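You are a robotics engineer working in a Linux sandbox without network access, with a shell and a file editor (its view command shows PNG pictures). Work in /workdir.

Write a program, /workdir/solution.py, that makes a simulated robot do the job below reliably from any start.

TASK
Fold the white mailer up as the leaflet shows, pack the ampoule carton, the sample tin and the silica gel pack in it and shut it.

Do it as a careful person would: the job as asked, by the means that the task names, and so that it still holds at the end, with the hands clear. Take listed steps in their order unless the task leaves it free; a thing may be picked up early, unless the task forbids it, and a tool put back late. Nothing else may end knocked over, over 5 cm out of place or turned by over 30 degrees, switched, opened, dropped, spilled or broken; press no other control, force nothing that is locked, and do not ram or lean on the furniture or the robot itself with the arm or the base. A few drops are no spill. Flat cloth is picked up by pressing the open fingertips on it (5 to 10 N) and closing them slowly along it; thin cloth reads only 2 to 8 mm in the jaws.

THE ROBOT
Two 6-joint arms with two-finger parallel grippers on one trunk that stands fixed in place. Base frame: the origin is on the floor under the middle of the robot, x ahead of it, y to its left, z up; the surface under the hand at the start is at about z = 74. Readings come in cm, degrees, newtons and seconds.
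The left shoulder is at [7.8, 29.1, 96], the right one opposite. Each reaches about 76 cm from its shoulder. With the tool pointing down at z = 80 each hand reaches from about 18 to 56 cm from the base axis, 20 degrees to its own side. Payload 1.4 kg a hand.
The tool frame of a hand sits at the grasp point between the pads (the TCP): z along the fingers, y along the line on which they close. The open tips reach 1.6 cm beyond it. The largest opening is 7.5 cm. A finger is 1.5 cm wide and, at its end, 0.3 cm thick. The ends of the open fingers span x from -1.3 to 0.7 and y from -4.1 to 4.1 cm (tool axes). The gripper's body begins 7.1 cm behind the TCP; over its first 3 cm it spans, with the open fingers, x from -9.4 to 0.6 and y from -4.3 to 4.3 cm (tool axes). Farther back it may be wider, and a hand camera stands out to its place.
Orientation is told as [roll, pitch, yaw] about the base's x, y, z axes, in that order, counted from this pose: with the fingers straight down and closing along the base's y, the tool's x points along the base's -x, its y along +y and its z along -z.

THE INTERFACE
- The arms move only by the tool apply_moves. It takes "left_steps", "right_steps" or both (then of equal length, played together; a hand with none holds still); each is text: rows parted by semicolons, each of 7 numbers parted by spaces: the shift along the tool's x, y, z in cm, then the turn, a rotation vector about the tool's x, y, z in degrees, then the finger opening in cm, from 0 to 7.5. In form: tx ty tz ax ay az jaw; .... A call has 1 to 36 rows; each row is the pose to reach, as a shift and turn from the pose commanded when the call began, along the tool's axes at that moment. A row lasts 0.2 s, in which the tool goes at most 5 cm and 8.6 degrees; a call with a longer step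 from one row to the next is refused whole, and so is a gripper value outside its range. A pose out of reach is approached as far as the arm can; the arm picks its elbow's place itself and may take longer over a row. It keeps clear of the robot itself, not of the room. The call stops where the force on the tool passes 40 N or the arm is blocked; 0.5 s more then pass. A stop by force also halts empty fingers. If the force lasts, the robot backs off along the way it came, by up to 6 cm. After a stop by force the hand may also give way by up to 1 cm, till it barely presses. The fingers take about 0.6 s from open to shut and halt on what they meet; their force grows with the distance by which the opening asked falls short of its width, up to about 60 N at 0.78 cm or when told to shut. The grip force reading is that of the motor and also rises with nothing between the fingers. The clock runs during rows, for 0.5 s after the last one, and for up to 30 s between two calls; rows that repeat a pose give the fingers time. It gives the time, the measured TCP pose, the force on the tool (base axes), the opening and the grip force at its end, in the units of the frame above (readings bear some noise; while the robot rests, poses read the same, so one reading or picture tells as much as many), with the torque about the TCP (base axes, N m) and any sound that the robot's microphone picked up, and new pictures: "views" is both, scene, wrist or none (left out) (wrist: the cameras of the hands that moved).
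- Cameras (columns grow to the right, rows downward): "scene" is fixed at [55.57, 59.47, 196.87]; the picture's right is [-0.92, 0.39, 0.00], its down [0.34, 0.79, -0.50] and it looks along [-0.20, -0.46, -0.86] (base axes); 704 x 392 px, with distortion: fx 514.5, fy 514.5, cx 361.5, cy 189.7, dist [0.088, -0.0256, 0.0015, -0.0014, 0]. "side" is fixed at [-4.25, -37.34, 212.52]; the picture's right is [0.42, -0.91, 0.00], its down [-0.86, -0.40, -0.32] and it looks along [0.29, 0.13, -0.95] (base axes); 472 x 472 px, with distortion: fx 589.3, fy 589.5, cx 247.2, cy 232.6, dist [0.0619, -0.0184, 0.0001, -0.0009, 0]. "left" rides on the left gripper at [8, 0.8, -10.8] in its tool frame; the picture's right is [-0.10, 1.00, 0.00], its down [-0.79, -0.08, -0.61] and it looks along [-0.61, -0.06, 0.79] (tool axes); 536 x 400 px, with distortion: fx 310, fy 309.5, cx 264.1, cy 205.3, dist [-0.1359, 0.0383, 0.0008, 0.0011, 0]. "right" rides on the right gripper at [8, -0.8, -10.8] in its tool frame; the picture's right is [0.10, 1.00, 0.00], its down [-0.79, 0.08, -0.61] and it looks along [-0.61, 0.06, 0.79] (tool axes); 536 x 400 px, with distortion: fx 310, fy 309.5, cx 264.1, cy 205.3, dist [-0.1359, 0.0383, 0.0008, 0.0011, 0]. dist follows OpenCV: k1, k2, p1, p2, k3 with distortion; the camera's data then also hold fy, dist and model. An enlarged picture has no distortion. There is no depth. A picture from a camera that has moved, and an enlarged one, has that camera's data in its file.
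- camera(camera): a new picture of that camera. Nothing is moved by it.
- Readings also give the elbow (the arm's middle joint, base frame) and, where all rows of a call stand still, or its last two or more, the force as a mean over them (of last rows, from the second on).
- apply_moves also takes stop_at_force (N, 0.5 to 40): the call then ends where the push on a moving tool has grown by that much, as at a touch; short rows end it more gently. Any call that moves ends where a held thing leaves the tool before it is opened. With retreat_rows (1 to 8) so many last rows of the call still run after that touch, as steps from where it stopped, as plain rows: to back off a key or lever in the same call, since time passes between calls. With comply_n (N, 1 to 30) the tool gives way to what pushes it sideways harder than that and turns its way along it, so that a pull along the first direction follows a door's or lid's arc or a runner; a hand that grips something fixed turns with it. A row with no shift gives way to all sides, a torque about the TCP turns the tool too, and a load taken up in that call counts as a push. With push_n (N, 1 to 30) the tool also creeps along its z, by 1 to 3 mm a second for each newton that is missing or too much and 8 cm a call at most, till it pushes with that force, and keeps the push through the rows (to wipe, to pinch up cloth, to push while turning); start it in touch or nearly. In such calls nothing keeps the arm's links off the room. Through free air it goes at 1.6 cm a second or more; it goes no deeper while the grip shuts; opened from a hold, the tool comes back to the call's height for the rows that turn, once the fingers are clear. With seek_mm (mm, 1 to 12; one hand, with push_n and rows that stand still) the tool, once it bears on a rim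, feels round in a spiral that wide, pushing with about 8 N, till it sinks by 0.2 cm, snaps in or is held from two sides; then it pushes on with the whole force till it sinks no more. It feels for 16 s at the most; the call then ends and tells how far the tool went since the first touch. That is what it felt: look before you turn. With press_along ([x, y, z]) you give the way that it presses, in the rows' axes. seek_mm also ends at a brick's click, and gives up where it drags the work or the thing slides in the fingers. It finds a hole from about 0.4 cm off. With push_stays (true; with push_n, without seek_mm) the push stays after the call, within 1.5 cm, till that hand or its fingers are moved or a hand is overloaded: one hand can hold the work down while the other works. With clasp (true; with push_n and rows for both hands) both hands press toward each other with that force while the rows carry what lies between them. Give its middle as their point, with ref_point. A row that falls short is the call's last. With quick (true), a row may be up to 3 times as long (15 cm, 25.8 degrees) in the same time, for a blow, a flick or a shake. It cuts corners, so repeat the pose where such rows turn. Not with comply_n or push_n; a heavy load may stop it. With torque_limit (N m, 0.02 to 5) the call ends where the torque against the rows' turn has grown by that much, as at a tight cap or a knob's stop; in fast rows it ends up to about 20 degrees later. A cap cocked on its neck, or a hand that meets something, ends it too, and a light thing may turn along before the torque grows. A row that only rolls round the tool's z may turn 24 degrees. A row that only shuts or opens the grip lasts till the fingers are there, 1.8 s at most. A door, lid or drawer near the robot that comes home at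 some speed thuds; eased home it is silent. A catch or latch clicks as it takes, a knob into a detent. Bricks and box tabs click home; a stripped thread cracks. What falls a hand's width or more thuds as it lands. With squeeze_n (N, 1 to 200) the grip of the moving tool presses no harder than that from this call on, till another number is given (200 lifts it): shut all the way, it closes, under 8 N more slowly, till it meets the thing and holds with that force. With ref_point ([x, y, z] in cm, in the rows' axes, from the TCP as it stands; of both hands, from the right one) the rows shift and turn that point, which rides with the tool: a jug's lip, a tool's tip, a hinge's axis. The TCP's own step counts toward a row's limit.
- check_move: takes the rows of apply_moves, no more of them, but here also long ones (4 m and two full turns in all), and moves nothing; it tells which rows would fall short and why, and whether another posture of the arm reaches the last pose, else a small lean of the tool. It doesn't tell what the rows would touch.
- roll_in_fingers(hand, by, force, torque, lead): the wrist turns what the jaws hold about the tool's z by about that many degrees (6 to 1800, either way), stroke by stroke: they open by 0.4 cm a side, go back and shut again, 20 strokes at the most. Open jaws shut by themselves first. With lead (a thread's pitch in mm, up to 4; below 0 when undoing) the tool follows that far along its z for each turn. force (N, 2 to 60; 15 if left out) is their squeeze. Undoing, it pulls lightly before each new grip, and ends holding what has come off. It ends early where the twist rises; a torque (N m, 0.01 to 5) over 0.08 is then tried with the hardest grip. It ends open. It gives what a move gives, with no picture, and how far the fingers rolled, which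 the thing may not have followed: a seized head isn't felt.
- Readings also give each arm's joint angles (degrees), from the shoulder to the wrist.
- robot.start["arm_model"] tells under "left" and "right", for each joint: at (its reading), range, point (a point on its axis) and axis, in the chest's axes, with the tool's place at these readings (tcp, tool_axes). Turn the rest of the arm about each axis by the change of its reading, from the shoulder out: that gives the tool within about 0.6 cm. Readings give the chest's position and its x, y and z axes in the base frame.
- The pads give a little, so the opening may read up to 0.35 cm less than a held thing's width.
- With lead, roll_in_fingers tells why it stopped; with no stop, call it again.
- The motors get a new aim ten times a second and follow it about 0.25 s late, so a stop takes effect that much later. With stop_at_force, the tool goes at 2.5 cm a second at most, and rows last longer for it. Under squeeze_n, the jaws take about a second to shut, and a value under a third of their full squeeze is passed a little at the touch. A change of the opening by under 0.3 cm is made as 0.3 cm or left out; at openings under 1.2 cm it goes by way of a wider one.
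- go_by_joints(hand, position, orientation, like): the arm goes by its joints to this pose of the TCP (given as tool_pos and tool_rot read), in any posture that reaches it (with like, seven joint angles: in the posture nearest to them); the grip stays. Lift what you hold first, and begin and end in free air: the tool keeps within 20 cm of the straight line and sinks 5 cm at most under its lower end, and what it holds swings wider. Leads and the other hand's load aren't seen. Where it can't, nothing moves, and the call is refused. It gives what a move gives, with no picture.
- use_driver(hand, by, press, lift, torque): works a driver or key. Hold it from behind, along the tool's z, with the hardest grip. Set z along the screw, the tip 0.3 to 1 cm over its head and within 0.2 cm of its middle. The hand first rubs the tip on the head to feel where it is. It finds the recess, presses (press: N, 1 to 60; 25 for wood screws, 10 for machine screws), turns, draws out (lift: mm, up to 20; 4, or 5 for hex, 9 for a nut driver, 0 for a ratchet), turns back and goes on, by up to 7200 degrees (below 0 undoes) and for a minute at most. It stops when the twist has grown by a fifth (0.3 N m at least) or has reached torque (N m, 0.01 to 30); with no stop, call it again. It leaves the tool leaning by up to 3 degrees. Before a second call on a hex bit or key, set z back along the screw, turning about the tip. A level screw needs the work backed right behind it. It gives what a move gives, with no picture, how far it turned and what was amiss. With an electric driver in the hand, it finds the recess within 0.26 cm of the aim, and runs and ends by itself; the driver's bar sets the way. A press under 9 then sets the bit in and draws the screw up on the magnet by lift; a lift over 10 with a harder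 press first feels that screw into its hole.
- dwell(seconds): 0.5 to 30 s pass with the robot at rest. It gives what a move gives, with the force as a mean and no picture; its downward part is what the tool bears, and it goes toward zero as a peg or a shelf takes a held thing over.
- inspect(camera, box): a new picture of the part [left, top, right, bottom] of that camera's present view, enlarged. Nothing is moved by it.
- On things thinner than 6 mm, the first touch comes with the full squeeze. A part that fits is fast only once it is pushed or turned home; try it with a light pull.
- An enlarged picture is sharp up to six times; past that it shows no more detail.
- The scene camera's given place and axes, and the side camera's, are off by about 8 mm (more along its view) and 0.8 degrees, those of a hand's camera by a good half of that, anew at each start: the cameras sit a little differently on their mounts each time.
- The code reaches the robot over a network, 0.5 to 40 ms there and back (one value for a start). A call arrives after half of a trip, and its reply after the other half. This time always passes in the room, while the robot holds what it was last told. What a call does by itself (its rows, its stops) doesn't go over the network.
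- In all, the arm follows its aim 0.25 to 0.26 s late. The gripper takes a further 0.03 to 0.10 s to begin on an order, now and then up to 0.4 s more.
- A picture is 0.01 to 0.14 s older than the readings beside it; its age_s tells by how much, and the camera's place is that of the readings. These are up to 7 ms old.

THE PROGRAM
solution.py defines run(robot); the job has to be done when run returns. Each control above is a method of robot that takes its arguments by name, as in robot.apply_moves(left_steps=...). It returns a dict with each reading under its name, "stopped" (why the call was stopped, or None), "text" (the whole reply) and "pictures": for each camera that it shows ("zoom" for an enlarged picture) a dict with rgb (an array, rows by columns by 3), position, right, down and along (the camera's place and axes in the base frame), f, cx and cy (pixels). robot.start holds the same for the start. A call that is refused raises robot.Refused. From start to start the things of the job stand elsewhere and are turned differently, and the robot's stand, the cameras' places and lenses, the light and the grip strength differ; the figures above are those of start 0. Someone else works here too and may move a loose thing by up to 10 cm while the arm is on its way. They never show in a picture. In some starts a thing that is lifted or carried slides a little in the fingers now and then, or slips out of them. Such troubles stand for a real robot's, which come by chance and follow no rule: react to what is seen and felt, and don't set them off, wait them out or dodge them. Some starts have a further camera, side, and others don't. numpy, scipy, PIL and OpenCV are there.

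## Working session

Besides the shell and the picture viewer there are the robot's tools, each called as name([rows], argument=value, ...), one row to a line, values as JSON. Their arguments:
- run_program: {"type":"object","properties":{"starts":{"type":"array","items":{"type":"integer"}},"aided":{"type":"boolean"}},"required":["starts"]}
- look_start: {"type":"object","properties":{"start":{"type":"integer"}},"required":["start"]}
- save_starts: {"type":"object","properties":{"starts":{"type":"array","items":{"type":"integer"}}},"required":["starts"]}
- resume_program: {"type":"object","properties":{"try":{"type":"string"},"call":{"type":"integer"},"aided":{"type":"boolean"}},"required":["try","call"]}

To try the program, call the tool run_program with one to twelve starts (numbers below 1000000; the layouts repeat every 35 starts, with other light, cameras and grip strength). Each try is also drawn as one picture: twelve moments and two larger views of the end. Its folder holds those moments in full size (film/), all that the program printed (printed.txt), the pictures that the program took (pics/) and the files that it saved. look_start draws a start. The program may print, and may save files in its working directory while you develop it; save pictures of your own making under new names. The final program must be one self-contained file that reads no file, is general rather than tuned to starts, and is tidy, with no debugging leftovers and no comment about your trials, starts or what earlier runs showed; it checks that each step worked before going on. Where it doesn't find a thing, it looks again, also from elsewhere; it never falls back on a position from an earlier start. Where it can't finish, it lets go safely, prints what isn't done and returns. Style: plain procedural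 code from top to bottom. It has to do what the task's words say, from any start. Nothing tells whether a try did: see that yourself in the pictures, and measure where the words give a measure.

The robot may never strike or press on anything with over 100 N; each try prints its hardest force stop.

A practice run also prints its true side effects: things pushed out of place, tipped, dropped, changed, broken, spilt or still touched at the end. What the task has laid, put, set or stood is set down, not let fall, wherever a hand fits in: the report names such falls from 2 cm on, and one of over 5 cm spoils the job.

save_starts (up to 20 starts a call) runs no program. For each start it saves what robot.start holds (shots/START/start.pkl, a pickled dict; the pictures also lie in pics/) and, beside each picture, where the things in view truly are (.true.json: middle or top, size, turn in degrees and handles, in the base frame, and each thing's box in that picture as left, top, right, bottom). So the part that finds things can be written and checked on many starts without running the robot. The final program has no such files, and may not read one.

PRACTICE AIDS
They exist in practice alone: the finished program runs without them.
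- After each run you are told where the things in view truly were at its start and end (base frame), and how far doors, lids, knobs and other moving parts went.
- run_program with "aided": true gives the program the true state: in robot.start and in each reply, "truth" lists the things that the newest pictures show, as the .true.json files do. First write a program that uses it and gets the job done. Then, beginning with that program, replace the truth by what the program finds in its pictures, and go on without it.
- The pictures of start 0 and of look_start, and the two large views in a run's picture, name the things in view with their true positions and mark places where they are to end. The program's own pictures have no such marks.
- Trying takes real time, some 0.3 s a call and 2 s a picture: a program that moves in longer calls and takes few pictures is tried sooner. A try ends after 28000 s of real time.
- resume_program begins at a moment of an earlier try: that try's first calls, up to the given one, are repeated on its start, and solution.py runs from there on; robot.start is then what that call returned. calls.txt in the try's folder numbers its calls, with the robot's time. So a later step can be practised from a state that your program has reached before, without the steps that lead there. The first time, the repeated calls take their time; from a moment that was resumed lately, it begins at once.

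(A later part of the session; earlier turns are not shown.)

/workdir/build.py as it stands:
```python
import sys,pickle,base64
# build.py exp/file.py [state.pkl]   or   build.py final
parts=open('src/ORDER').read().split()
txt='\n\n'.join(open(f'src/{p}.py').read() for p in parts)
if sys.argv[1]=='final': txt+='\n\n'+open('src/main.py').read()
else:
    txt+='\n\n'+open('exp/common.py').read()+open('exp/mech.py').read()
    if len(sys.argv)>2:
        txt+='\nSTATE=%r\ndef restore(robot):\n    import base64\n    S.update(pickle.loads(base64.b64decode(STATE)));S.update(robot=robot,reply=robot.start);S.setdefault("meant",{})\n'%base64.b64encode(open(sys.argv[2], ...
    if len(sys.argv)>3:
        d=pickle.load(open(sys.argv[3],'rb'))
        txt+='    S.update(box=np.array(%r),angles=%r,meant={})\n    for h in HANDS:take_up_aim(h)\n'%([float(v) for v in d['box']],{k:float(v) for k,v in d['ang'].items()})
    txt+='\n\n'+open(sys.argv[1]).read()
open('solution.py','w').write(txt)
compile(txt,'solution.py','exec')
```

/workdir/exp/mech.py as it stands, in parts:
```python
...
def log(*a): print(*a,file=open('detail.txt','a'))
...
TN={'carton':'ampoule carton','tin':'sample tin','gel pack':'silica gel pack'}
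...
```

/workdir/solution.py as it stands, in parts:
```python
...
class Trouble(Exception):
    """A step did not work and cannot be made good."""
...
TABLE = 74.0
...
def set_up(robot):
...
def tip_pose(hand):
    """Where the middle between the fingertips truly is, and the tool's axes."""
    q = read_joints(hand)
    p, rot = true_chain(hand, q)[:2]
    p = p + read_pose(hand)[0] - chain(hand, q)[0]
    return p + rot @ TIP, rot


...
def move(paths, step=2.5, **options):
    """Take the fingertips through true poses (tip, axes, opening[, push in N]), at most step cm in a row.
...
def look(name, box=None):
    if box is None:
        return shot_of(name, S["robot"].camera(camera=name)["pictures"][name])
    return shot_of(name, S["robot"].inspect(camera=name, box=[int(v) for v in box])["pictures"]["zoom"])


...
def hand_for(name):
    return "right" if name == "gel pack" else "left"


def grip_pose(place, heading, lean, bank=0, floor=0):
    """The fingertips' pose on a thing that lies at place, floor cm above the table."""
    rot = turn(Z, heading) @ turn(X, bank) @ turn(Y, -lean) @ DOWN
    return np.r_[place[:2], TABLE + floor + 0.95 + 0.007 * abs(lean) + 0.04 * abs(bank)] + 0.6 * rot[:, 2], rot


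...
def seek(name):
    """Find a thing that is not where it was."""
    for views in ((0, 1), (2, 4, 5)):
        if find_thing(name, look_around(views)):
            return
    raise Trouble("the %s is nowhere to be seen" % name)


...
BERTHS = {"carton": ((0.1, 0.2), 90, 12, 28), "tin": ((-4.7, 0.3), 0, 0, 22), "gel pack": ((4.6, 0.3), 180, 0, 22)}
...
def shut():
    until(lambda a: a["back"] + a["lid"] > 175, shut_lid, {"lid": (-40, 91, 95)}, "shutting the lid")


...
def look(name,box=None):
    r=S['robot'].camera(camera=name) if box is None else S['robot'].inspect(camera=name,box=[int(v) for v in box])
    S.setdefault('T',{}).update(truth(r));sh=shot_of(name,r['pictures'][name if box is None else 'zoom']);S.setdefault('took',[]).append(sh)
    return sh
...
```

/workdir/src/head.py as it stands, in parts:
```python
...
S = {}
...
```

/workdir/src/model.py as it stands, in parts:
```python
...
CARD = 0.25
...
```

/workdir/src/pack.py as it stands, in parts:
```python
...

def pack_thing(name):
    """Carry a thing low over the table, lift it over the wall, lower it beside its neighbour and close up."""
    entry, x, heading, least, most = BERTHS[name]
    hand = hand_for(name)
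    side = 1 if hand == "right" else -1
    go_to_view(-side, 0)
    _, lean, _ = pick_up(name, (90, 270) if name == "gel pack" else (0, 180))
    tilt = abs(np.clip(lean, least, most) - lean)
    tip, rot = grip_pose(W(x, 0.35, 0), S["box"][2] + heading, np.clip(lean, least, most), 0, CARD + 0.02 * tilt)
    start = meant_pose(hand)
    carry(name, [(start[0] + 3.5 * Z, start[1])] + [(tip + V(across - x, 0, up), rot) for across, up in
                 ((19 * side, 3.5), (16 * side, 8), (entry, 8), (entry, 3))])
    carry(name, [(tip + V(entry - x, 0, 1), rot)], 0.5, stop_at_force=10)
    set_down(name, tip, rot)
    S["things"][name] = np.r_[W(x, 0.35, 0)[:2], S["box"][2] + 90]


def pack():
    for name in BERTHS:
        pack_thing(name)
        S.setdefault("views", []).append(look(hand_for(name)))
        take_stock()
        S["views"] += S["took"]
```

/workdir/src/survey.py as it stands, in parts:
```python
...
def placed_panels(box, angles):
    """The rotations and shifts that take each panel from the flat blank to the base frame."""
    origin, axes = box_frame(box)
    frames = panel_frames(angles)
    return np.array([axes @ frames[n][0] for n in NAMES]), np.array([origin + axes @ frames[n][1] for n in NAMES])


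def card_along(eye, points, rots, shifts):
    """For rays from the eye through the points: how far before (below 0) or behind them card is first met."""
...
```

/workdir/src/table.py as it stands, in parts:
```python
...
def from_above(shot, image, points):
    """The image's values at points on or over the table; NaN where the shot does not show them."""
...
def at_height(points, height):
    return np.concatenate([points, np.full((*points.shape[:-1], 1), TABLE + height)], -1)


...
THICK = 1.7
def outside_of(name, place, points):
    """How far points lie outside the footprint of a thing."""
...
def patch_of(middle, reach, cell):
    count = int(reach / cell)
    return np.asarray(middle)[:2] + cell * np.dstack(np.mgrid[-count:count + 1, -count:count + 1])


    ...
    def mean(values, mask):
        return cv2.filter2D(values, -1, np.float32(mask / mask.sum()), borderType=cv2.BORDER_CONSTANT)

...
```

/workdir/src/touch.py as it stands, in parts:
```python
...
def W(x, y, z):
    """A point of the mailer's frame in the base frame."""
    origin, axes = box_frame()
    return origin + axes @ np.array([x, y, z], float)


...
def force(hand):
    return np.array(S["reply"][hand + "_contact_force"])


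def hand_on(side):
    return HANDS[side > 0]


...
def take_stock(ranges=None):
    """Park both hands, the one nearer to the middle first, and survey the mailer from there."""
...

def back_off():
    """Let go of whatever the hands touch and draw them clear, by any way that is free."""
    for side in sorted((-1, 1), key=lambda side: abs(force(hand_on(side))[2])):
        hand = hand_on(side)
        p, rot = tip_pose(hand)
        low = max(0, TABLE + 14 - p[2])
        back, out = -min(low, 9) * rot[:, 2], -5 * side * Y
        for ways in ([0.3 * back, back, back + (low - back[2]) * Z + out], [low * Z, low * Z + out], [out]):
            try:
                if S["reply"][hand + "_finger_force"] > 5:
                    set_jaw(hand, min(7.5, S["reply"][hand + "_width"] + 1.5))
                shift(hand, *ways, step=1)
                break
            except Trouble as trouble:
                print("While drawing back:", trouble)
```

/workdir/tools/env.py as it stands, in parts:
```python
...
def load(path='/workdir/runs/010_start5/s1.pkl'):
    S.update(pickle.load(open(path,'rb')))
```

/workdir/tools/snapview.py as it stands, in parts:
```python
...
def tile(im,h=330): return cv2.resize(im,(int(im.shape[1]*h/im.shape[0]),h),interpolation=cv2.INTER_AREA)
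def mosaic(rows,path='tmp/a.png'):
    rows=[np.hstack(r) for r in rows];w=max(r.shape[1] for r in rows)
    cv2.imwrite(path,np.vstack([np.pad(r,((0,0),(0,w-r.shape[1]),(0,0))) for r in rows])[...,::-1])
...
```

resume_program(try="100_start5", call=361, aided=true)

```text
start 5: the program ran to its end; ended at 778 s after 128 calls; force stops 0; side effects: none; picture: runs/101_start5/film.png
truly, at the start (base frame, cm): white mailer middle [35.9, -1.4, 74.1], turned -77.0 degrees; ampoule carton middle [27.2, 26.9, 74.8], turned 8.0 degrees; white mailer inside top [36.3, -1.3, 74.3], turned -77.0 degrees; sample tin middle [35.2, 38.1, 74.8], turned -43.0 degrees; silica gel pack middle [27.6, -31.3, 74.8], turned 17.0 degrees; white mailer left inner wall middle [31.5, 17.9, 74.1], turned to 0.0 degrees (shut 90.0, open 0.0); white mailer left wall top middle [32.3, 14.4, 74.1], turned to 0.0 degrees (shut 90.0, open 0.0); white mailer front wall middle [27.0, -3.4, 74.1], turned to 0.0 degrees (shut 90.0, open 0.0); white mailer left back ear middle [42.1, 12.0, 74.1], turned to 0.0 degrees (shut 90.0, open 0.0); white mailer right front ear middle [29.7, -14.7, 74.1], turned to -0.0 degrees (shut 90.0, open 0.0); white mailer left outer wall middle [33.1, 10.9, 74.1], turned to -0.0 degrees (shut 90.0, open 0.0); white mailer left front ear middle [24.5, 8.0, 74.1], turned to -0.0 degrees (shut 90.0, open 0.0); white mailer right outer wall middle [38.7, -13.6, 74.1], turned to -0.0 degrees (shut 90.0, open 0.0); white mailer left lid wing middle [51.3, 13.0, 74.1], turned to 0.0 degrees (shut 90.0, open 0.0); white mailer right wall top middle [39.5, -17.1, 74.1], turned to 0.0 degrees (shut 90.0, open 0.0); white mailer back wall middle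 [44.8, 0.7, 74.1], turned to -0.0 degrees (shut 90.0, open 0.0)
truly, at the end (base frame, cm): white mailer middle [34.9, 0.0, 74.1], turned -85.0 degrees; ampoule carton middle [35.0, -0.9, 75.1], turned 6.0 degrees; white mailer inside top [35.3, 0.1, 74.3], turned -85.0 degrees; silica gel pack middle [35.5, -5.1, 75.1], turned -175.0 degrees; white mailer left wall top middle [34.2, 9.0, 80.7], turned to 82.2 degrees (shut 90.0, open 0.0); white mailer right wall top middle [35.7, -9.0, 80.7], turned to 80.9 degrees (shut 90.0, open 0.0); white mailer left outer wall middle [34.2, 9.3, 77.4], turned to 89.6 degrees (shut 90.0, open 0.0); white mailer right front ear middle [32.4, -9.2, 77.3], turned to 89.5 degrees (shut 90.0, open 0.0); white mailer left inner wall middle [34.2, 8.6, 77.5], turned to 97.1 degrees (shut 90.0, open 0.0); white mailer left front ear middle [30.9, 8.7, 77.3], turned to 89.5 degrees (shut 90.0, open 0.0); white mailer left lid wing middle [34.4, 7.7, 78.1], turned to 103.2 degrees (shut 90.0, open 0.0); white mailer left back ear middle [37.4, 9.3, 77.2], turned to 89.5 degrees (shut 90.0, open 0.0); white mailer right outer wall middle [35.7, -9.3, 77.4], turned to 89.6 degrees (shut 90.0, open 0.0); white mailer right lid wing middle [35.7, -8.1, 78.0], turned to 91.8 degrees (shut 90.0, open 0.0); white mailer right inner wall middle [35.6, -8.6, 77.6], turned to 98.4 degrees (shut 90.0, open 0.0); white mailer lid middle [35.0, 0.0, 80.4], turned to 91.1 degrees (shut 90.0, open 0.0)
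truly, parts that move: white mailer left inner wall turns from 90 (shut) to 0 (open) degrees: 0 at the start, 0 to 108.2 on the way, 97.1 at the end; white mailer left wall top turns from 90 (shut) to 0 (open) degrees: 0 at the start, 0 to 99.3 on the way, 82.2 at the end; white mailer front wall turns from 90 (shut) to 0 (open) degrees: 0 at the start, 0 to 160.4 on the way, 89.2 at the end; white mailer left back ear turns from 90 (shut) to 0 (open) degrees: 0 at the start, -78.9 to 149.1 on the way, 89.5 at the end; white mailer right front ear turns from 90 (shut) to 0 (open) degrees: -0 at the start, -74.9 to 156.6 on the way, 89.5 at the end; white mailer left outer wall turns from 90 (shut) to 0 (open) degrees: -0 at the start, -0 to 90.4 on the way, 89.6 at the end; white mailer left front ear turns from 90 (shut) to 0 (open) degrees: -0 at the start, -74.9 to 153.2 on the way, 89.5 at the end; white mailer right outer wall turns from 90 (shut) to 0 (open) degrees: -0 at the start, -0 to 91.5 on the way, 89.6 at the end
DONE locked 10 t 666.7
DONE locked 10 t 778.2
```

View /workdir/runs/101_start5/film.png

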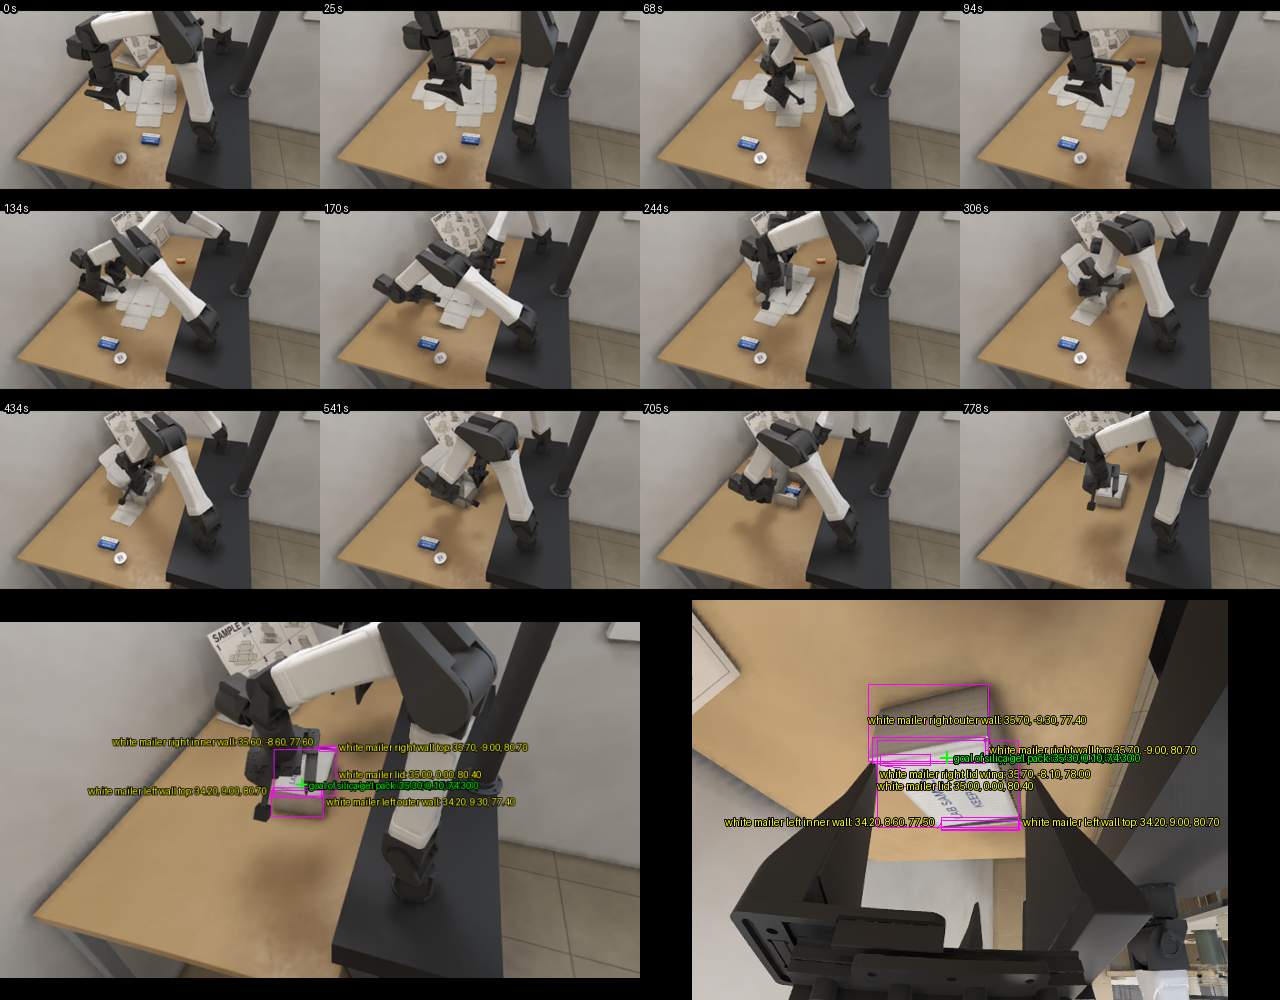

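```bash
cd /workdir; cat tools/env.py tools/snapview.py; cat runs/101_start5/detail.txt; ls runs/101_start5
```

```text
import sys,pickle
sys.path.insert(0,'/workdir')
parts=open('/workdir/src/ORDER').read().split()
exec('\n\n'.join(open(f'/workdir/src/{p}.py').read() for p in parts)+'\n'+open('/workdir/exp/common.py').read()+open('/workdir/exp/mech.py').read())
def load(path='/workdir/runs/010_start5/s1.pkl'):
    S.update(pickle.load(open(path,'rb')))
exec(open('/workdir/tools/env.py').read())
def tile(im,h=330): return cv2.resize(im,(int(im.shape[1]*h/im.shape[0]),h),interpolation=cv2.INTER_AREA)
def mosaic(rows,path='tmp/a.png'):
    rows=[np.hstack(r) for r in rows];w=max(r.shape[1] for r in rows)
    cv2.imwrite(path,np.vstack([np.pad(r,((0,0),(0,w-r.shape[1]),(0,0))) for r in rows])[...,::-1])
if __name__=='__main__' and len(sys.argv)>2 and sys.argv[0].endswith('snapview.py'):
    rows=[]
    for n in sys.argv[2:]:
        d=pickle.load(open('runs/%s/snap%02d.pkl'%(sys.argv[1],int(n)),'rb'));print(d['tag'],[s['rgb'].shape for s in d['shots']])
        rows.append([tile(s['rgb']) for s in d['shots']])
    mosaic(rows)
   find_thing t573 carton True [43.  33.  -1.5] err [ 0.2  0.3 -1.3] tilt 0
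   pick_up t579 ('carton', (0, 15, 0), 4.12, 74.57, array([-0.3,  0.3,  0.3]))
   set_down t592 ('carton', array([40.06, -1.03, 74.73]))
35 pack t598 [  39.7   -0.1 -100.3] 501/725   [0.05 0.07 0.21] {'TR': 81, 'TL': 82, 'WL': 27, 'feR': 90, 'feL': 90, 'OR': 90, 'OL': 90, 'IR': 99, 'IL': 97, 'beR': 90} 0
   find_thing t606 tin True [35.5 37.8  0. ] err [0.1 0.3 0. ] tilt 0
   pick_up t611 ('tin', (20, 15, 0), 4.53, 74.51, array([0.6, 0.2, 0.5]))
   set_down t626 ('tin', array([40.72,  3.36, 74.73]))
36 pack t631 [  39.7   -0.  -100.3] 498/699   [0.05 0.07 0.21] {'TR': 81, 'TL': 82, 'WL': 27, 'feL': 90, 'feR': 90, 'OL': 90, 'OR': 90, 'IL': 97, 'IR': 99, 'beR': 90} 0
   find_thing t640 gel pack True [ 27.7 -32.1  16.5] err [-0.1 -0.2 -0.3] tilt 0
   pick_up t645 ('gel pack', (270, 15, 0), 4.93, 74.53, array([ 0.2,  0.9, -0.6]))
   set_down t662 ('gel pack', array([39.25, -4.76, 74.73]))
37 pack t667 [  39.7   -0.  -100.5] 506/699   [0.05 0.06 0.2 ] {'TR': 81, 'TL': 82, 'WL': 27, 'feR': 90, 'OR': 90, 'feL': 90, 'IR': 99, 'OL': 90, 'IL': 97, 'beR': 90} 0
saved pack 666.7
38 pinch/hold_tray t669 [  39.7   -0.  -100.5] 423/561   [0.05 0.07 0.2 ] {'TR': 81, 'feR': 90, 'F': 89, 'IR': 99, 'OR': 90, 'beR': 90, 'TL': 82, 'B': 89, 'l': -37, 'WL': 27} 0
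39 hold_tray/shut_lid t677 [ 35.4  -0.3 -92.6] 331/445   [0.05 0.07 0.26] {'feR': 90, 'F': 90, 'IR': 98, 'TR': 81, 'OR': 90, 'beR': 90, 'WL': 27, 'B': 89, 'feL': 90, 'IL': 97, 'TL': 82} 0
40 stand_lid/shut_lid t694 [ 35.4  -0.4 -92.5] 195/265   [0.08 0.08 0.4 ] {'feR': 90, 'F': 90, 'IR': 98, 'TR': 81, 'OR': 90, 'WL': 28, 'beR': 90, 'B': 91, 'beL': 90, 'TL': 82, 'feL': 90} 0
41 shut_lid/shut t710 [ 35.4  -0.5 -92.9] 309/357   [0.07 0.08 0.36] {'WL': 172, 'TL': 82, 'beL': 90, 'IL': 97, 'OL': 90, 'B': 91, 'feL': 90, 'TR': 81} 0
42 shut_lid/shut t728 [ 35.2  -0.6 -92.1] 304/347 WR89  [0.07 0.08 0.37] {'WL': 172, 'TL': 82, 'WR': 92, 'beL': 90, 'IL': 97, 'OL': 90, 'B': 91, 'TR': 81, 'feL': 90} 0
43 shut_lid/shut t743 [ 35.   -0.8 -93. ] 248/290 t125  [0.08 0.07 0.36] {'WL': 172, 't': 125, 'TL': 82, 'WR': 92, 'beL': 90, 'IL': 97, 'OL': 90, 'B': 91, 'feL': 90, 'TR': 81} 0
44 shut_lid/shut t753 [ 35.3  -0.9 -94.3] 178/218   [0.11 0.08 0.58] {'t': 123, 'beL': 90, 'WR': 92, 'WL': 139, 'TL': 82, 'OL': 90, 'IL': 97, 'feL': 90, 'TR': 81, 'B': 90} 0
45 shut t778 [ 35.1  -0.5 -85.5] 581/790 l85  [0.06 0.07 0.19] {'TL': 82, 'TR': 81, 'OL': 90, 'feR': 90, 'IL': 97, 'feL': 90, 'WL': 103, 'beL': 90, 'OR': 90, 'WR': 92, 'IR': 98} 0
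saved shut 778.2
calls.txt
detail.txt
film
film.png
pack.pkl
pics
printed.txt
shut.pkl
snap35.pkl
snap36.pkl
snap37.pkl
snap38.pkl
snap39.pkl
snap40.pkl
snap41.pkl
snap42.pkl
snap43.pkl
snap44.pkl
snap45.pkl
solution.py
views.pkl
```

```bash
cd /workdir; cat > tmp/v1.py <<'E'
exec(open('/workdir/tools/snapview.py').read())
d=pickle.load(open('runs/101_start5/views.pkl','rb'))
v=d['views'];print([(s['name'],s['rgb'].shape) for s in v])
print({k:(t['centre'],t['yaw'],t['tilt']) for k,t in d['T2'].items() if k in TN.values()})
rows=[]
for i in range(3):
    g=[v[j] for j in range(len(v))]
idx=[i for i,s in enumerate(v)]
n=len(v)//3
mosaic([[tile(s['rgb'],300) for s in v[i*n:(i+1)*n]] for i in range(3)])
E
python3 tmp/v1.py
```

```text
[('left', (400, 536, 3)), ('left', (400, 536, 3)), ('right', (400, 536, 3)), ('scene', (390, 704, 3)), ('left', (400, 536, 3)), ('left', (400, 536, 3)), ('right', (400, 536, 3)), ('scene', (390, 704, 3)), ('right', (400, 536, 3)), ('left', (400, 536, 3)), ('right', (400, 536, 3)), ('scene', (390, 704, 3))]
{'ampoule carton': ([39.6, -0.4, 75.1], -10.0, 0), 'sample tin': ([40.5, 4.2, 75.1], -164.0, 0), 'silica gel pack': ([39.0, -4.3, 75.1], 170.0, 0)}
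```

View /workdir/tmp/a.png

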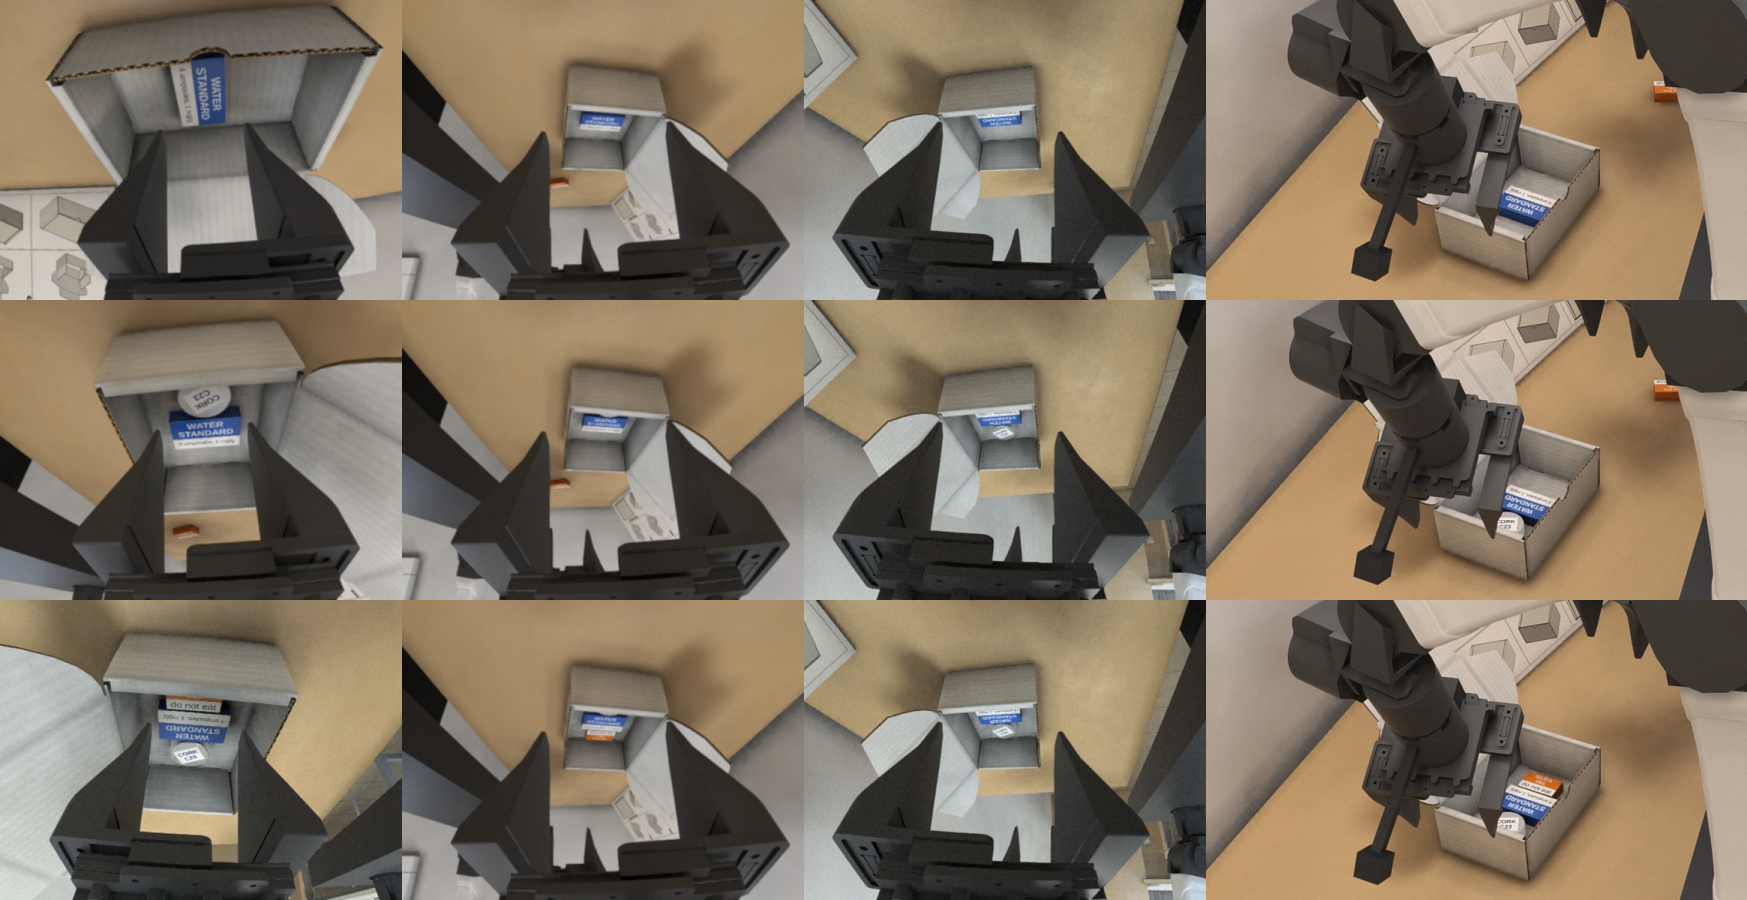

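```bash
cd /workdir; cat > tmp/v2.py <<'E'
exec(open('/workdir/tools/snapview.py').read())
load('runs/101_start5/pack.pkl')
d=pickle.load(open('runs/101_start5/views.pkl','rb'))
v=d['views']
def print_share(name,shot,place):
    cells=patch_of(place,4,0.1)
    pts=at_height(cells,CARD+THICK)
    g=from_above(shot,cv2.GaussianBlur(shot['rgb'].min(2).astype(np.float32),(0,0),.6),pts)
    rots,shifts=placed_panels(S['box'],S['angles'])
    m=(outside_of(name,place,cells)<-0.3)&np.isfinite(g)
    vis=card_along(shot['pose'][0],pts[m],rots,shifts)>0
    g=g[m][vis]
    if len(g)<50: return None
    return len(g)/m.size*64, (g<0.75*np.percentile(g,90)).mean(),(g<0.6*np.percentile(g,90)).mean(),(g<0.5*np.percentile(g,90)).mean()
for i,s in enumerate(v):
    print(i//4,s['name'],[None if (r:=print_share(n,s,S['things'][n])) is None else np.round(r,2) for n in BERTHS])
E
python3 tmp/v2.py
```

```text
0 left [array([22.48,  0.59,  0.46,  0.39]), array([12.15,  0.  ,  0.  ,  0.  ]), array([11.17,  0.18,  0.04,  0.  ])]
0 left [array([22.48,  0.64,  0.41,  0.22]), array([1.76, 0.52, 0.38, 0.29]), array([11.17,  0.24,  0.06,  0.01])]
0 right [array([21.66,  0.65,  0.46,  0.28]), array([12.15,  0.02,  0.  ,  0.  ]), None]
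0 scene [array([14.15,  0.5 ,  0.34,  0.25]), array([5.4 , 0.36, 0.32, 0.3 ]), array([10.56,  0.  ,  0.  ,  0.  ])]
1 left [array([22.48,  0.64,  0.52,  0.4 ]), array([11.23,  0.09,  0.  ,  0.  ]), array([11.17,  0.1 ,  0.  ,  0.  ])]
1 left [array([22.48,  0.66,  0.41,  0.24]), array([1.45, 0.  , 0.  , 0.  ]), array([11.17,  0.18,  0.03,  0.  ])]
1 right [array([21.8 ,  0.6 ,  0.42,  0.26]), array([12.15,  0.27,  0.  ,  0.  ]), None]
1 scene [array([12.05,  0.5 ,  0.34,  0.25]), array([3.72, 0.06, 0.01, 0.  ]), array([9.44, 0.  , 0.  , 0.  ])]
2 right [array([22.48,  0.57,  0.4 ,  0.31]), array([12.15,  0.4 ,  0.01,  0.  ]), array([5.61, 0.43, 0.28, 0.22])]
2 left [array([22.48,  0.63,  0.4 ,  0.22]), array([1.44, 0.  , 0.  , 0.  ]), array([11.17,  0.62,  0.54,  0.44])]
2 right [array([21.98,  0.64,  0.45,  0.28]), array([12.15,  0.28,  0.  ,  0.  ]), None]
2 scene [array([12.91,  0.5 ,  0.34,  0.25]), array([4.24, 0.09, 0.  , 0.  ]), array([10.01,  0.73,  0.7 ,  0.57])]
```

```bash
cd /workdir; cat > tmp/v2.py <<'E'
exec(open('/workdir/tools/snapview.py').read())
load('runs/101_start5/pack.pkl')
d=pickle.load(open('runs/101_start5/views.pkl','rb'))
v=d['views'];rows=[]
def print_share(name,shot,place):
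    cells=patch_of(place,4,0.1)
    pts=at_height(cells,CARD+THICK)
    g=np.log(6+from_above(shot,cv2.GaussianBlur(shot['rgb'].min(2).astype(np.float32),(0,0),.6),pts))
    hp=cv2.GaussianBlur(g,(0,0),1)-cv2.GaussianBlur(g,(0,0),3)
    rots,shifts=placed_panels(S['box'],S['angles'])
    m=(outside_of(name,place,cells)<-0.8)&np.isfinite(hp)
    vis=card_along(shot['pose'][0],pts[m],rots,shifts)>0
    row.append(np.uint8(np.nan_to_num(np.exp(g)*(0.7+0.3*m)))[...,None].repeat(3,2))
    hp=hp[m][vis]
    if len(hp)<50: return None
    return len(hp)/m.size*64, np.percentile(np.abs(hp),60)*100
for i,s in enumerate(v):
    row=[]
    print(i//4,s['name'],[None if (r:=print_share(n,s,S['things'][n])) is None else np.round(r,2) for n in BERTHS])
    rows.append(row)
mosaic([sum(rows[i:i+4],[]) for i in (0,4,8)])
E
python3 tmp/v2.py
```

```text
0 left [array([13.71, 17.99]), array([6.83, 0.74]), array([5.32, 1.28])]
0 left [array([13.71,  6.27]), None, array([5.32, 0.8 ])]
0 right [array([13.71, 10.15]), array([6.83, 0.61]), None]
0 scene [array([ 5.7 , 15.03]), array([0.49, 3.17]), array([3.36, 0.63])]
1 left [array([11.12, 15.21]), array([6.83, 5.33]), array([5.14, 0.83])]
1 left [array([13.71,  6.35]), None, array([5.32, 0.88])]
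1 right [array([13.71,  9.22]), array([6.83, 5.22]), None]
1 scene [array([ 4.17, 14.41]), None, array([2.41, 0.82])]
2 right [array([12.66, 13.89]), array([6.83, 7.96]), array([ 2.68, 20.54])]
2 left [array([13.71,  6.11]), None, array([5.32, 6.56])]
2 right [array([13.71,  9.84]), array([6.83, 5.6 ]), None]
2 scene [array([ 4.8, 14.6]), None, array([ 2.84, 16.24])]
```

```bash
cd /workdir; python3 - <<'E'
s=open('src/pack.py').read()
a=s.index('def pack():')
s=s[:a]+'''def lies_in_tray(name):
    """Whether the camera across the tray sees print at a thing's berth, where the card is plain."""
    shot, place = look("left" if hand_for(name) == "right" else "right"), berth(name)
    cells = patch_of(place, 5, 0.1)
    shade = np.log(6 + from_above(shot, shot["rgb"].min(2).astype(np.float32), at_height(cells, CARD + THICK)))
    detail = np.abs(cv2.GaussianBlur(shade, (0, 0), 1.2) - cv2.GaussianBlur(shade, (0, 0), 3))
    return np.percentile(np.nan_to_num(detail[outside_of(name, place, cells) < -0.8]), 60) > 0.02


def pack():
    for name in BERTHS:
        for _ in range(4):
            try:
                pack_thing(name)
            except Trouble as trouble:
                print("packing the %s: %s" % (name, trouble))
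                back_off()
            take_stock()
            if lies_in_tray(name):
                S["things"][name] = berth(name)
                break
            seek(name)
        else:
            raise Trouble("the %s did not get into the tray" % name)
'''
s=s.replace('''    S["things"][name] = np.r_[W(x, 0.35, 0)[:2], S["box"][2] + 90]
''','')
s=s.replace('''def pack_thing(name):''','''def berth(name):
    return np.r_[W(BERTHS[name][1], 0.35, 0)[:2], S["box"][2] + 90]


def pack_thing(name):''')
s=s.replace('grip_pose(W(x, 0.35, 0), S','grip_pose(berth(name), S')
open('src/pack.py','w').write(s)
s=open('src/touch.py').read()
s=s.replace('''            try:
                if S["reply"][hand + "_finger_force"] > 5:
''','''            try:
                if S["reply"][hand + "_finger_force"] > 5:
''')
s=s.replace('''def back_off():
    """Let go of whatever the hands touch and draw them clear, by any way that is free."""
    for side in sorted((-1, 1), key=lambda side: abs(force(hand_on(side))[2])):
        hand = hand_on(side)
''','''def put_down(hand):
    """If the hand holds a thing, lower it until it rests."""
    p, rot = tip_pose(hand)
    if S["reply"][hand + "_finger_force"] > 5 and S["reply"][hand + "_width"] > 2.5:
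        try:
            move({hand: [(np.r_[p[:2], TABLE + 0.4], rot, 0)]}, step=0.4, stop_at_force=8, carrying=True)
        except Trouble as trouble:
            print("While putting down:", trouble)


def back_off():
    """Let go of whatever the hands touch and draw them clear, by any way that is free."""
    for side in sorted((-1, 1), key=lambda side: abs(force(hand_on(side))[2])):
        hand = hand_on(side)
        put_down(hand)
''')
open('src/touch.py','w').write(s)
E
cat > src/main.py <<'E'
STEPS = [(get_bearings, "finding the mailer and the things"), (make_room, "laying the blank out"),
         (calibrate_closely, "taking its measure"), (fold_walls, "folding the front and back walls up"),
         (fold_all_ears, "folding the ears in"), (fold_sides, "folding the side walls"),
         (pack, "packing"), (shut, "shutting the lid")]


def run(robot):
    set_up(robot)
    for number, (step, _) in enumerate(STEPS):
        try:
            step()
        except (Trouble, robot.Refused) as trouble:
            print("Stopped: %s. Not done: %s." % (trouble, "; ".join(what for _, what in STEPS[number:])))
            back_off()
            return
    print("The mailer is folded, packed and shut.")
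E
python3 build.py final; wc solution.py
```

```text
 2010 12985 95921 solution.py
```

run_program(starts=[105,106,107])

```text
start 105: the program ran to its end; ended at 474 s after 291 calls; force stops 0; side effects: none; picture: runs/102_start105/film.png
truly, at the start (base frame, cm): white mailer middle [37.6, 0.4, 74.1], turned -152.0 degrees; ampoule carton middle [34.7, 27.9, 74.8], turned -133.0 degrees; white mailer inside top [37.8, 0.0, 74.3], turned -152.0 degrees; sample tin middle [55.9, 26.4, 74.8], turned 60.0 degrees; silica gel pack middle [29.2, -33.9, 74.8], turned 155.0 degrees; white mailer right back ear middle [31.5, -13.0, 74.1], turned to 0.0 degrees (shut 90.0, open 0.0); white mailer right outer wall middle [26.5, -5.5, 74.1], turned to -0.0 degrees (shut 90.0, open 0.0); white mailer back wall middle [41.9, -7.7, 74.1], turned to -0.0 degrees (shut 90.0, open 0.0); white mailer right wall top middle [23.3, -7.1, 74.1], turned to -0.0 degrees (shut 90.0, open 0.0); white mailer right lid wing middle [36.7, -20.7, 74.1], turned to 0.0 degrees (shut 90.0, open 0.0); white mailer right inner wall middle [20.2, -8.8, 74.1], turned to -0.0 degrees (shut 90.0, open 0.0); white mailer lid middle [46.1, -15.7, 74.1], turned to -0.0 degrees (shut 90.0, open 0.0); white mailer right front ear middle [23.2, 3.0, 74.1], turned to -0.0 degrees (shut 90.0, open 0.0); white mailer front wall middle [33.4, 8.5, 74.1], turned to 0.0 degrees (shut 90.0, open 0.0); white mailer left front ear middle [43.7, 13.8, 74.1], turned to -0.0 degrees (shut 90.0, open 0.0); white mailer left back ear middle [52.1, -2.2, 74.1], turned to 0.0 degrees (shut 90.0, open 0.0)
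truly, at the end (base frame, cm): white mailer middle [40.5, -0.5, 74.1], turned -98.0 degrees; ampoule carton middle [37.6, 35.3, 74.8], turned -180.0 degrees; white mailer inside top [40.9, -0.5, 74.3], turned -98.0 degrees; sample tin middle [55.9, 26.4, 74.8], turned 60.0 degrees; silica gel pack middle [29.2, -33.9, 74.8], turned 155.0 degrees; white mailer right inner wall middle [37.8, -20.0, 74.2], turned to -0.0 degrees (shut 90.0, open 0.0); white mailer left inner wall middle [43.3, 19.0, 74.2], turned to -0.0 degrees (shut 90.0, open 0.0); white mailer right wall top middle [38.3, -16.5, 74.2], turned to -0.0 degrees (shut 90.0, open 0.0); white mailer left wall top middle [42.8, 15.5, 74.2], turned to 0.0 degrees (shut 90.0, open 0.0); white mailer right front ear middle [31.1, -10.4, 77.0], turned to -36.0 degrees (shut 90.0, open 0.0); white mailer left front ear middle [38.1, 9.4, 77.6], turned to 80.0 degrees (shut 90.0, open 0.0); white mailer right lid wing middle [49.2, -12.4, 85.0], turned to 0.1 degrees (shut 90.0, open 0.0); white mailer left lid wing middle [51.4, 8.4, 85.7], turned to 26.9 degrees (shut 90.0, open 0.0); white mailer right outer wall middle [38.8, -13.0, 74.2], turned to 0.0 degrees (shut 90.0, open 0.0); white mailer left outer wall middle [42.3, 12.0, 74.2], turned to 0.0 degrees (shut 90.0, open 0.0); white mailer right back ear middle [46.8, -12.5, 77.1], turned to -40.5 degrees (shut 90.0, open 0.0)
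truly, parts that move: white mailer right back ear turns from 90 (shut) to 0 (open) degrees: 0 at the start, -77.3 to 0.1 on the way, -40.5 at the end; white mailer right outer wall turns from 90 (shut) to 0 (open) degrees: -0 at the start, -0 to 2 on the way, 0 at the end; white mailer back wall turns from 90 (shut) to 0 (open) degrees: -0 at the start, -0.5 to 161.1 on the way, 84.3 at the end; white mailer right wall top turns from 90 (shut) to 0 (open) degrees: -0 at the start, -0 to -0 on the way, -0 at the end; white mailer right lid wing turns from 90 (shut) to 0 (open) degrees: 0 at the start, 0 to 0.1 on the way, 0.1 at the end; white mailer right inner wall turns from 90 (shut) to 0 (open) degrees: -0 at the start, -0 to -0 on the way, -0 at the end; white mailer lid turns from 90 (shut) to 0 (open) degrees: -0 at the start, -72.2 to 6.8 on the way, -34.6 at the end; white mailer right front ear turns from 90 (shut) to 0 (open) degrees: -0 at the start, -74.8 to 0.2 on the way, -36 at the end
Stopped: folding the left ears in did not succeed. Not done: folding the ears in; folding the side walls; packing; shutting the lid.

start 106: the program ran to its end; ended at 456 s after 273 calls; force stops 0; side effects: none; picture: runs/102_start106/film.png
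truly, at the start (base frame, cm): white mailer middle [36.1, -10.2, 74.1], turned -78.0 degrees; ampoule carton middle [46.9, 23.2, 74.8], turned -1.0 degrees; white mailer inside top [36.5, -10.1, 74.3], turned -78.0 degrees; sample tin middle [59.8, 26.1, 74.8], turned -101.0 degrees; silica gel pack middle [54.1, -26.4, 74.8], turned -64.0 degrees; white mailer front wall middle [27.1, -12.1, 74.1], turned to 0.0 degrees (shut 90.0, open 0.0); white mailer right front ear middle [29.7, -23.5, 74.1], turned to -0.0 degrees (shut 90.0, open 0.0); white mailer right outer wall middle [38.7, -22.5, 74.1], turned to -0.0 degrees (shut 90.0, open 0.0); white mailer right wall top middle [39.5, -26.0, 74.1], turned to 0.0 degrees (shut 90.0, open 0.0); white mailer left front ear middle [24.8, -0.7, 74.1], turned to -0.0 degrees (shut 90.0, open 0.0); white mailer right inner wall middle [40.2, -29.5, 74.1], turned to 0.0 degrees (shut 90.0, open 0.0); white mailer back wall middle [45.0, -8.2, 74.1], turned to -0.0 degrees (shut 90.0, open 0.0); white mailer right back ear middle [47.3, -19.6, 74.1], turned to 0.0 degrees (shut 90.0, open 0.0); white mailer left outer wall middle [33.4, 2.1, 74.1], turned to -0.0 degrees (shut 90.0, open 0.0); white mailer left wall top middle [32.6, 5.6, 74.1], turned to 0.0 degrees (shut 90.0, open 0.0); white mailer left back ear middle [42.4, 3.1, 74.1], turned to 0.0 degrees (shut 90.0, open 0.0)
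truly, at the end (base frame, cm): white mailer middle [42.1, -1.7, 74.1], turned -103.0 degrees; ampoule carton middle [37.1, 34.9, 74.8], turned 1.0 degrees; white mailer inside top [42.5, -1.8, 74.3], turned -103.0 degrees; sample tin middle [59.8, 26.1, 74.8], turned -101.0 degrees; silica gel pack middle [54.1, -26.4, 74.8], turned -64.0 degrees; white mailer right inner wall middle [37.8, -20.9, 74.2], turned to -0.0 degrees (shut 90.0, open 0.0); white mailer left inner wall middle [46.5, 17.5, 74.2], turned to 0.1 degrees (shut 90.0, open 0.0); white mailer right wall top middle [38.6, -17.5, 74.2], turned to -0.0 degrees (shut 90.0, open 0.0); white mailer left wall top middle [45.7, 14.1, 74.2], turned to -0.1 degrees (shut 90.0, open 0.0); white mailer right front ear middle [32.0, -10.8, 77.0], turned to -33.9 degrees (shut 90.0, open 0.0); white mailer right lid wing middle [49.9, -14.3, 85.0], turned to 0.1 degrees (shut 90.0, open 0.0); white mailer left front ear middle [40.5, 8.4, 77.7], turned to 80.6 degrees (shut 90.0, open 0.0); white mailer right outer wall middle [39.4, -14.0, 74.2], turned to 0.0 degrees (shut 90.0, open 0.0); white mailer left lid wing middle [53.7, 6.3, 85.7], turned to 26.5 degrees (shut 90.0, open 0.0); white mailer left outer wall middle [44.9, 10.6, 74.2], turned to 0.0 degrees (shut 90.0, open 0.0); white mailer right back ear middle [47.5, -14.1, 77.1], turned to -43.0 degrees (shut 90.0, open 0.0)
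truly, parts that move: white mailer front wall turns from 90 (shut) to 0 (open) degrees: 0 at the start, 0 to 159.3 on the way, 80.5 at the end; white mailer right front ear turns from 90 (shut) to 0 (open) degrees: -0 at the start, -71.4 to 0.1 on the way, -33.9 at the end; white mailer right outer wall turns from 90 (shut) to 0 (open) degrees: -0 at the start, -0 to 2.3 on the way, 0 at the end; white mailer right wall top turns from 90 (shut) to 0 (open) degrees: 0 at the start, 0 to 0 on the way, -0 at the end; white mailer left front ear turns from 90 (shut) to 0 (open) degrees: -0 at the start, -71.4 to 153.3 on the way, 80.6 at the end; white mailer right inner wall turns from 90 (shut) to 0 (open) degrees: 0 at the start, 0 to 0 on the way, -0 at the end; white mailer back wall turns from 90 (shut) to 0 (open) degrees: -0 at the start, -0.5 to 161.8 on the way, 84.4 at the end; white mailer right back ear turns from 90 (shut) to 0 (open) degrees: 0 at the start, -78.9 to 0.1 on the way, -43 at the end
Stopped: folding the left ears in did not succeed. Not done: folding the ears in; folding the side walls; packing; shutting the lid.

start 107: the program ran to its end; ended at 298 s after 182 calls; force stops 3, the hardest at 40 N; side effects: none; picture: runs/102_start107/film.png
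truly, at the start (base frame, cm): white mailer middle [41.6, -16.5, 74.1], turned -97.0 degrees; ampoule carton middle [41.0, 29.3, 74.8], turned 174.0 degrees; white mailer inside top [42.0, -16.5, 74.3], turned -97.0 degrees; sample tin middle [33.6, 12.2, 74.8], turned 120.0 degrees; silica gel pack middle [49.9, -41.7, 74.8], turned 112.0 degrees; white mailer left front ear middle [34.1, -3.8, 74.1], turned to -0.0 degrees (shut 90.0, open 0.0); white mailer front wall middle [32.5, -15.3, 74.1], turned to 0.0 degrees (shut 90.0, open 0.0); white mailer right front ear middle [31.2, -26.9, 74.1], turned to -0.0 degrees (shut 90.0, open 0.0); white mailer left inner wall middle [44.0, 3.1, 74.1], turned to 0.0 degrees (shut 90.0, open 0.0); white mailer left wall top middle [43.6, -0.4, 74.1], turned to 0.0 degrees (shut 90.0, open 0.0); white mailer right outer wall middle [40.0, -29.0, 74.1], turned to -0.0 degrees (shut 90.0, open 0.0); white mailer left outer wall middle [43.1, -3.9, 74.1], turned to -0.0 degrees (shut 90.0, open 0.0); white mailer right wall top middle [39.6, -32.5, 74.1], turned to 0.0 degrees (shut 90.0, open 0.0); white mailer right inner wall middle [39.2, -36.0, 74.1], turned to 0.0 degrees (shut 90.0, open 0.0); white mailer back wall middle [50.7, -17.6, 74.1], turned to -0.0 degrees (shut 90.0, open 0.0); white mailer right back ear middle [49.1, -29.1, 74.1], turned to 0.0 degrees (shut 90.0, open 0.0)
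truly, at the end (base frame, cm): white mailer middle [29.3, -1.8, 74.1], turned -34.0 degrees; ampoule carton middle [41.0, 29.3, 74.8], turned 174.0 degrees; white mailer inside top [29.5, -1.5, 74.3], turned -34.0 degrees; sample tin middle [32.4, 32.5, 74.8], turned 161.0 degrees; silica gel pack middle [49.9, -41.7, 74.8], turned 112.0 degrees; white mailer tuck flap middle [37.7, 10.5, 92.5], turned to 0.1 degrees (shut 90.0, open 0.0); white mailer left lid wing middle [26.0, 11.7, 86.0], turned to 28.4 degrees (shut 90.0, open 0.0); white mailer lid middle [35.1, 6.6, 85.3], turned to -22.7 degrees (shut 90.0, open 0.0); white mailer right front ear middle [33.8, -15.7, 75.1], turned to 0.1 degrees (shut 90.0, open 0.0); white mailer left back ear middle [23.7, 10.5, 77.1], turned to -11.6 degrees (shut 90.0, open 0.0); white mailer back wall middle [32.9, 3.5, 77.4], turned to 79.4 degrees (shut 90.0, open 0.0); white mailer right lid wing middle [43.8, 0.6, 85.4], turned to 0.1 degrees (shut 90.0, open 0.0); white mailer right inner wall middle [45.5, -13.0, 74.2], turned to -0.0 degrees (shut 90.0, open 0.0); white mailer right wall top middle [42.6, -11.0, 74.2], turned to -0.0 degrees (shut 90.0, open 0.0); white mailer right outer wall middle [39.7, -9.0, 74.2], turned to 0.0 degrees (shut 90.0, open 0.0); white mailer front wall middle [24.2, -9.3, 75.1], turned to 17.1 degrees (shut 90.0, open 0.0)
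truly, parts that move: white mailer left front ear turns from 90 (shut) to 0 (open) degrees: -0 at the start, -0 to 0.1 on the way, 0.1 at the end; white mailer front wall turns from 90 (shut) to 0 (open) degrees: 0 at the start, 0 to 51.4 on the way, 17.1 at the end; white mailer right front ear turns from 90 (shut) to 0 (open) degrees: -0 at the start, -0.3 to 0.1 on the way, 0.1 at the end; white mailer left inner wall turns from 90 (shut) to 0 (open) degrees: 0 at the start, 0 to 0.2 on the way, 0.1 at the end; white mailer left wall top turns from 90 (shut) to 0 (open) degrees: 0 at the start, -0.1 to 0.2 on the way, -0.1 at the end; white mailer right outer wall turns from 90 (shut) to 0 (open) degrees: -0 at the start, -0 to 2.5 on the way, 0 at the end; white mailer left outer wall turns from 90 (shut) to 0 (open) degrees: -0 at the start, -0 to 2.5 on the way, 0.1 at the end; white mailer right wall top turns from 90 (shut) to 0 (open) degrees: 0 at the start, 0 to 0 on the way, -0 at the end
folding the back wall: stopped in row 19 (left hand): the force on the tool passed its limit at 40 N (the readings are from after the stop); the commanded pose is now the measured one
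While drawing back: stopped in row 1 (left hand): the force on the tool passed its limit at 40 N (the readings are from after the stop); the commanded pose is now the measured one
While drawing back: stopped in row 5 (left hand): the force on the tool passed its limit at 40 N (the readings are from after the stop); the commanded pose is now the measured one
Stopped: the mailer is not where it was and cannot be made out. Not done: folding the front and back walls up; folding the ears in; folding the side walls; packing; shutting the lid.
```

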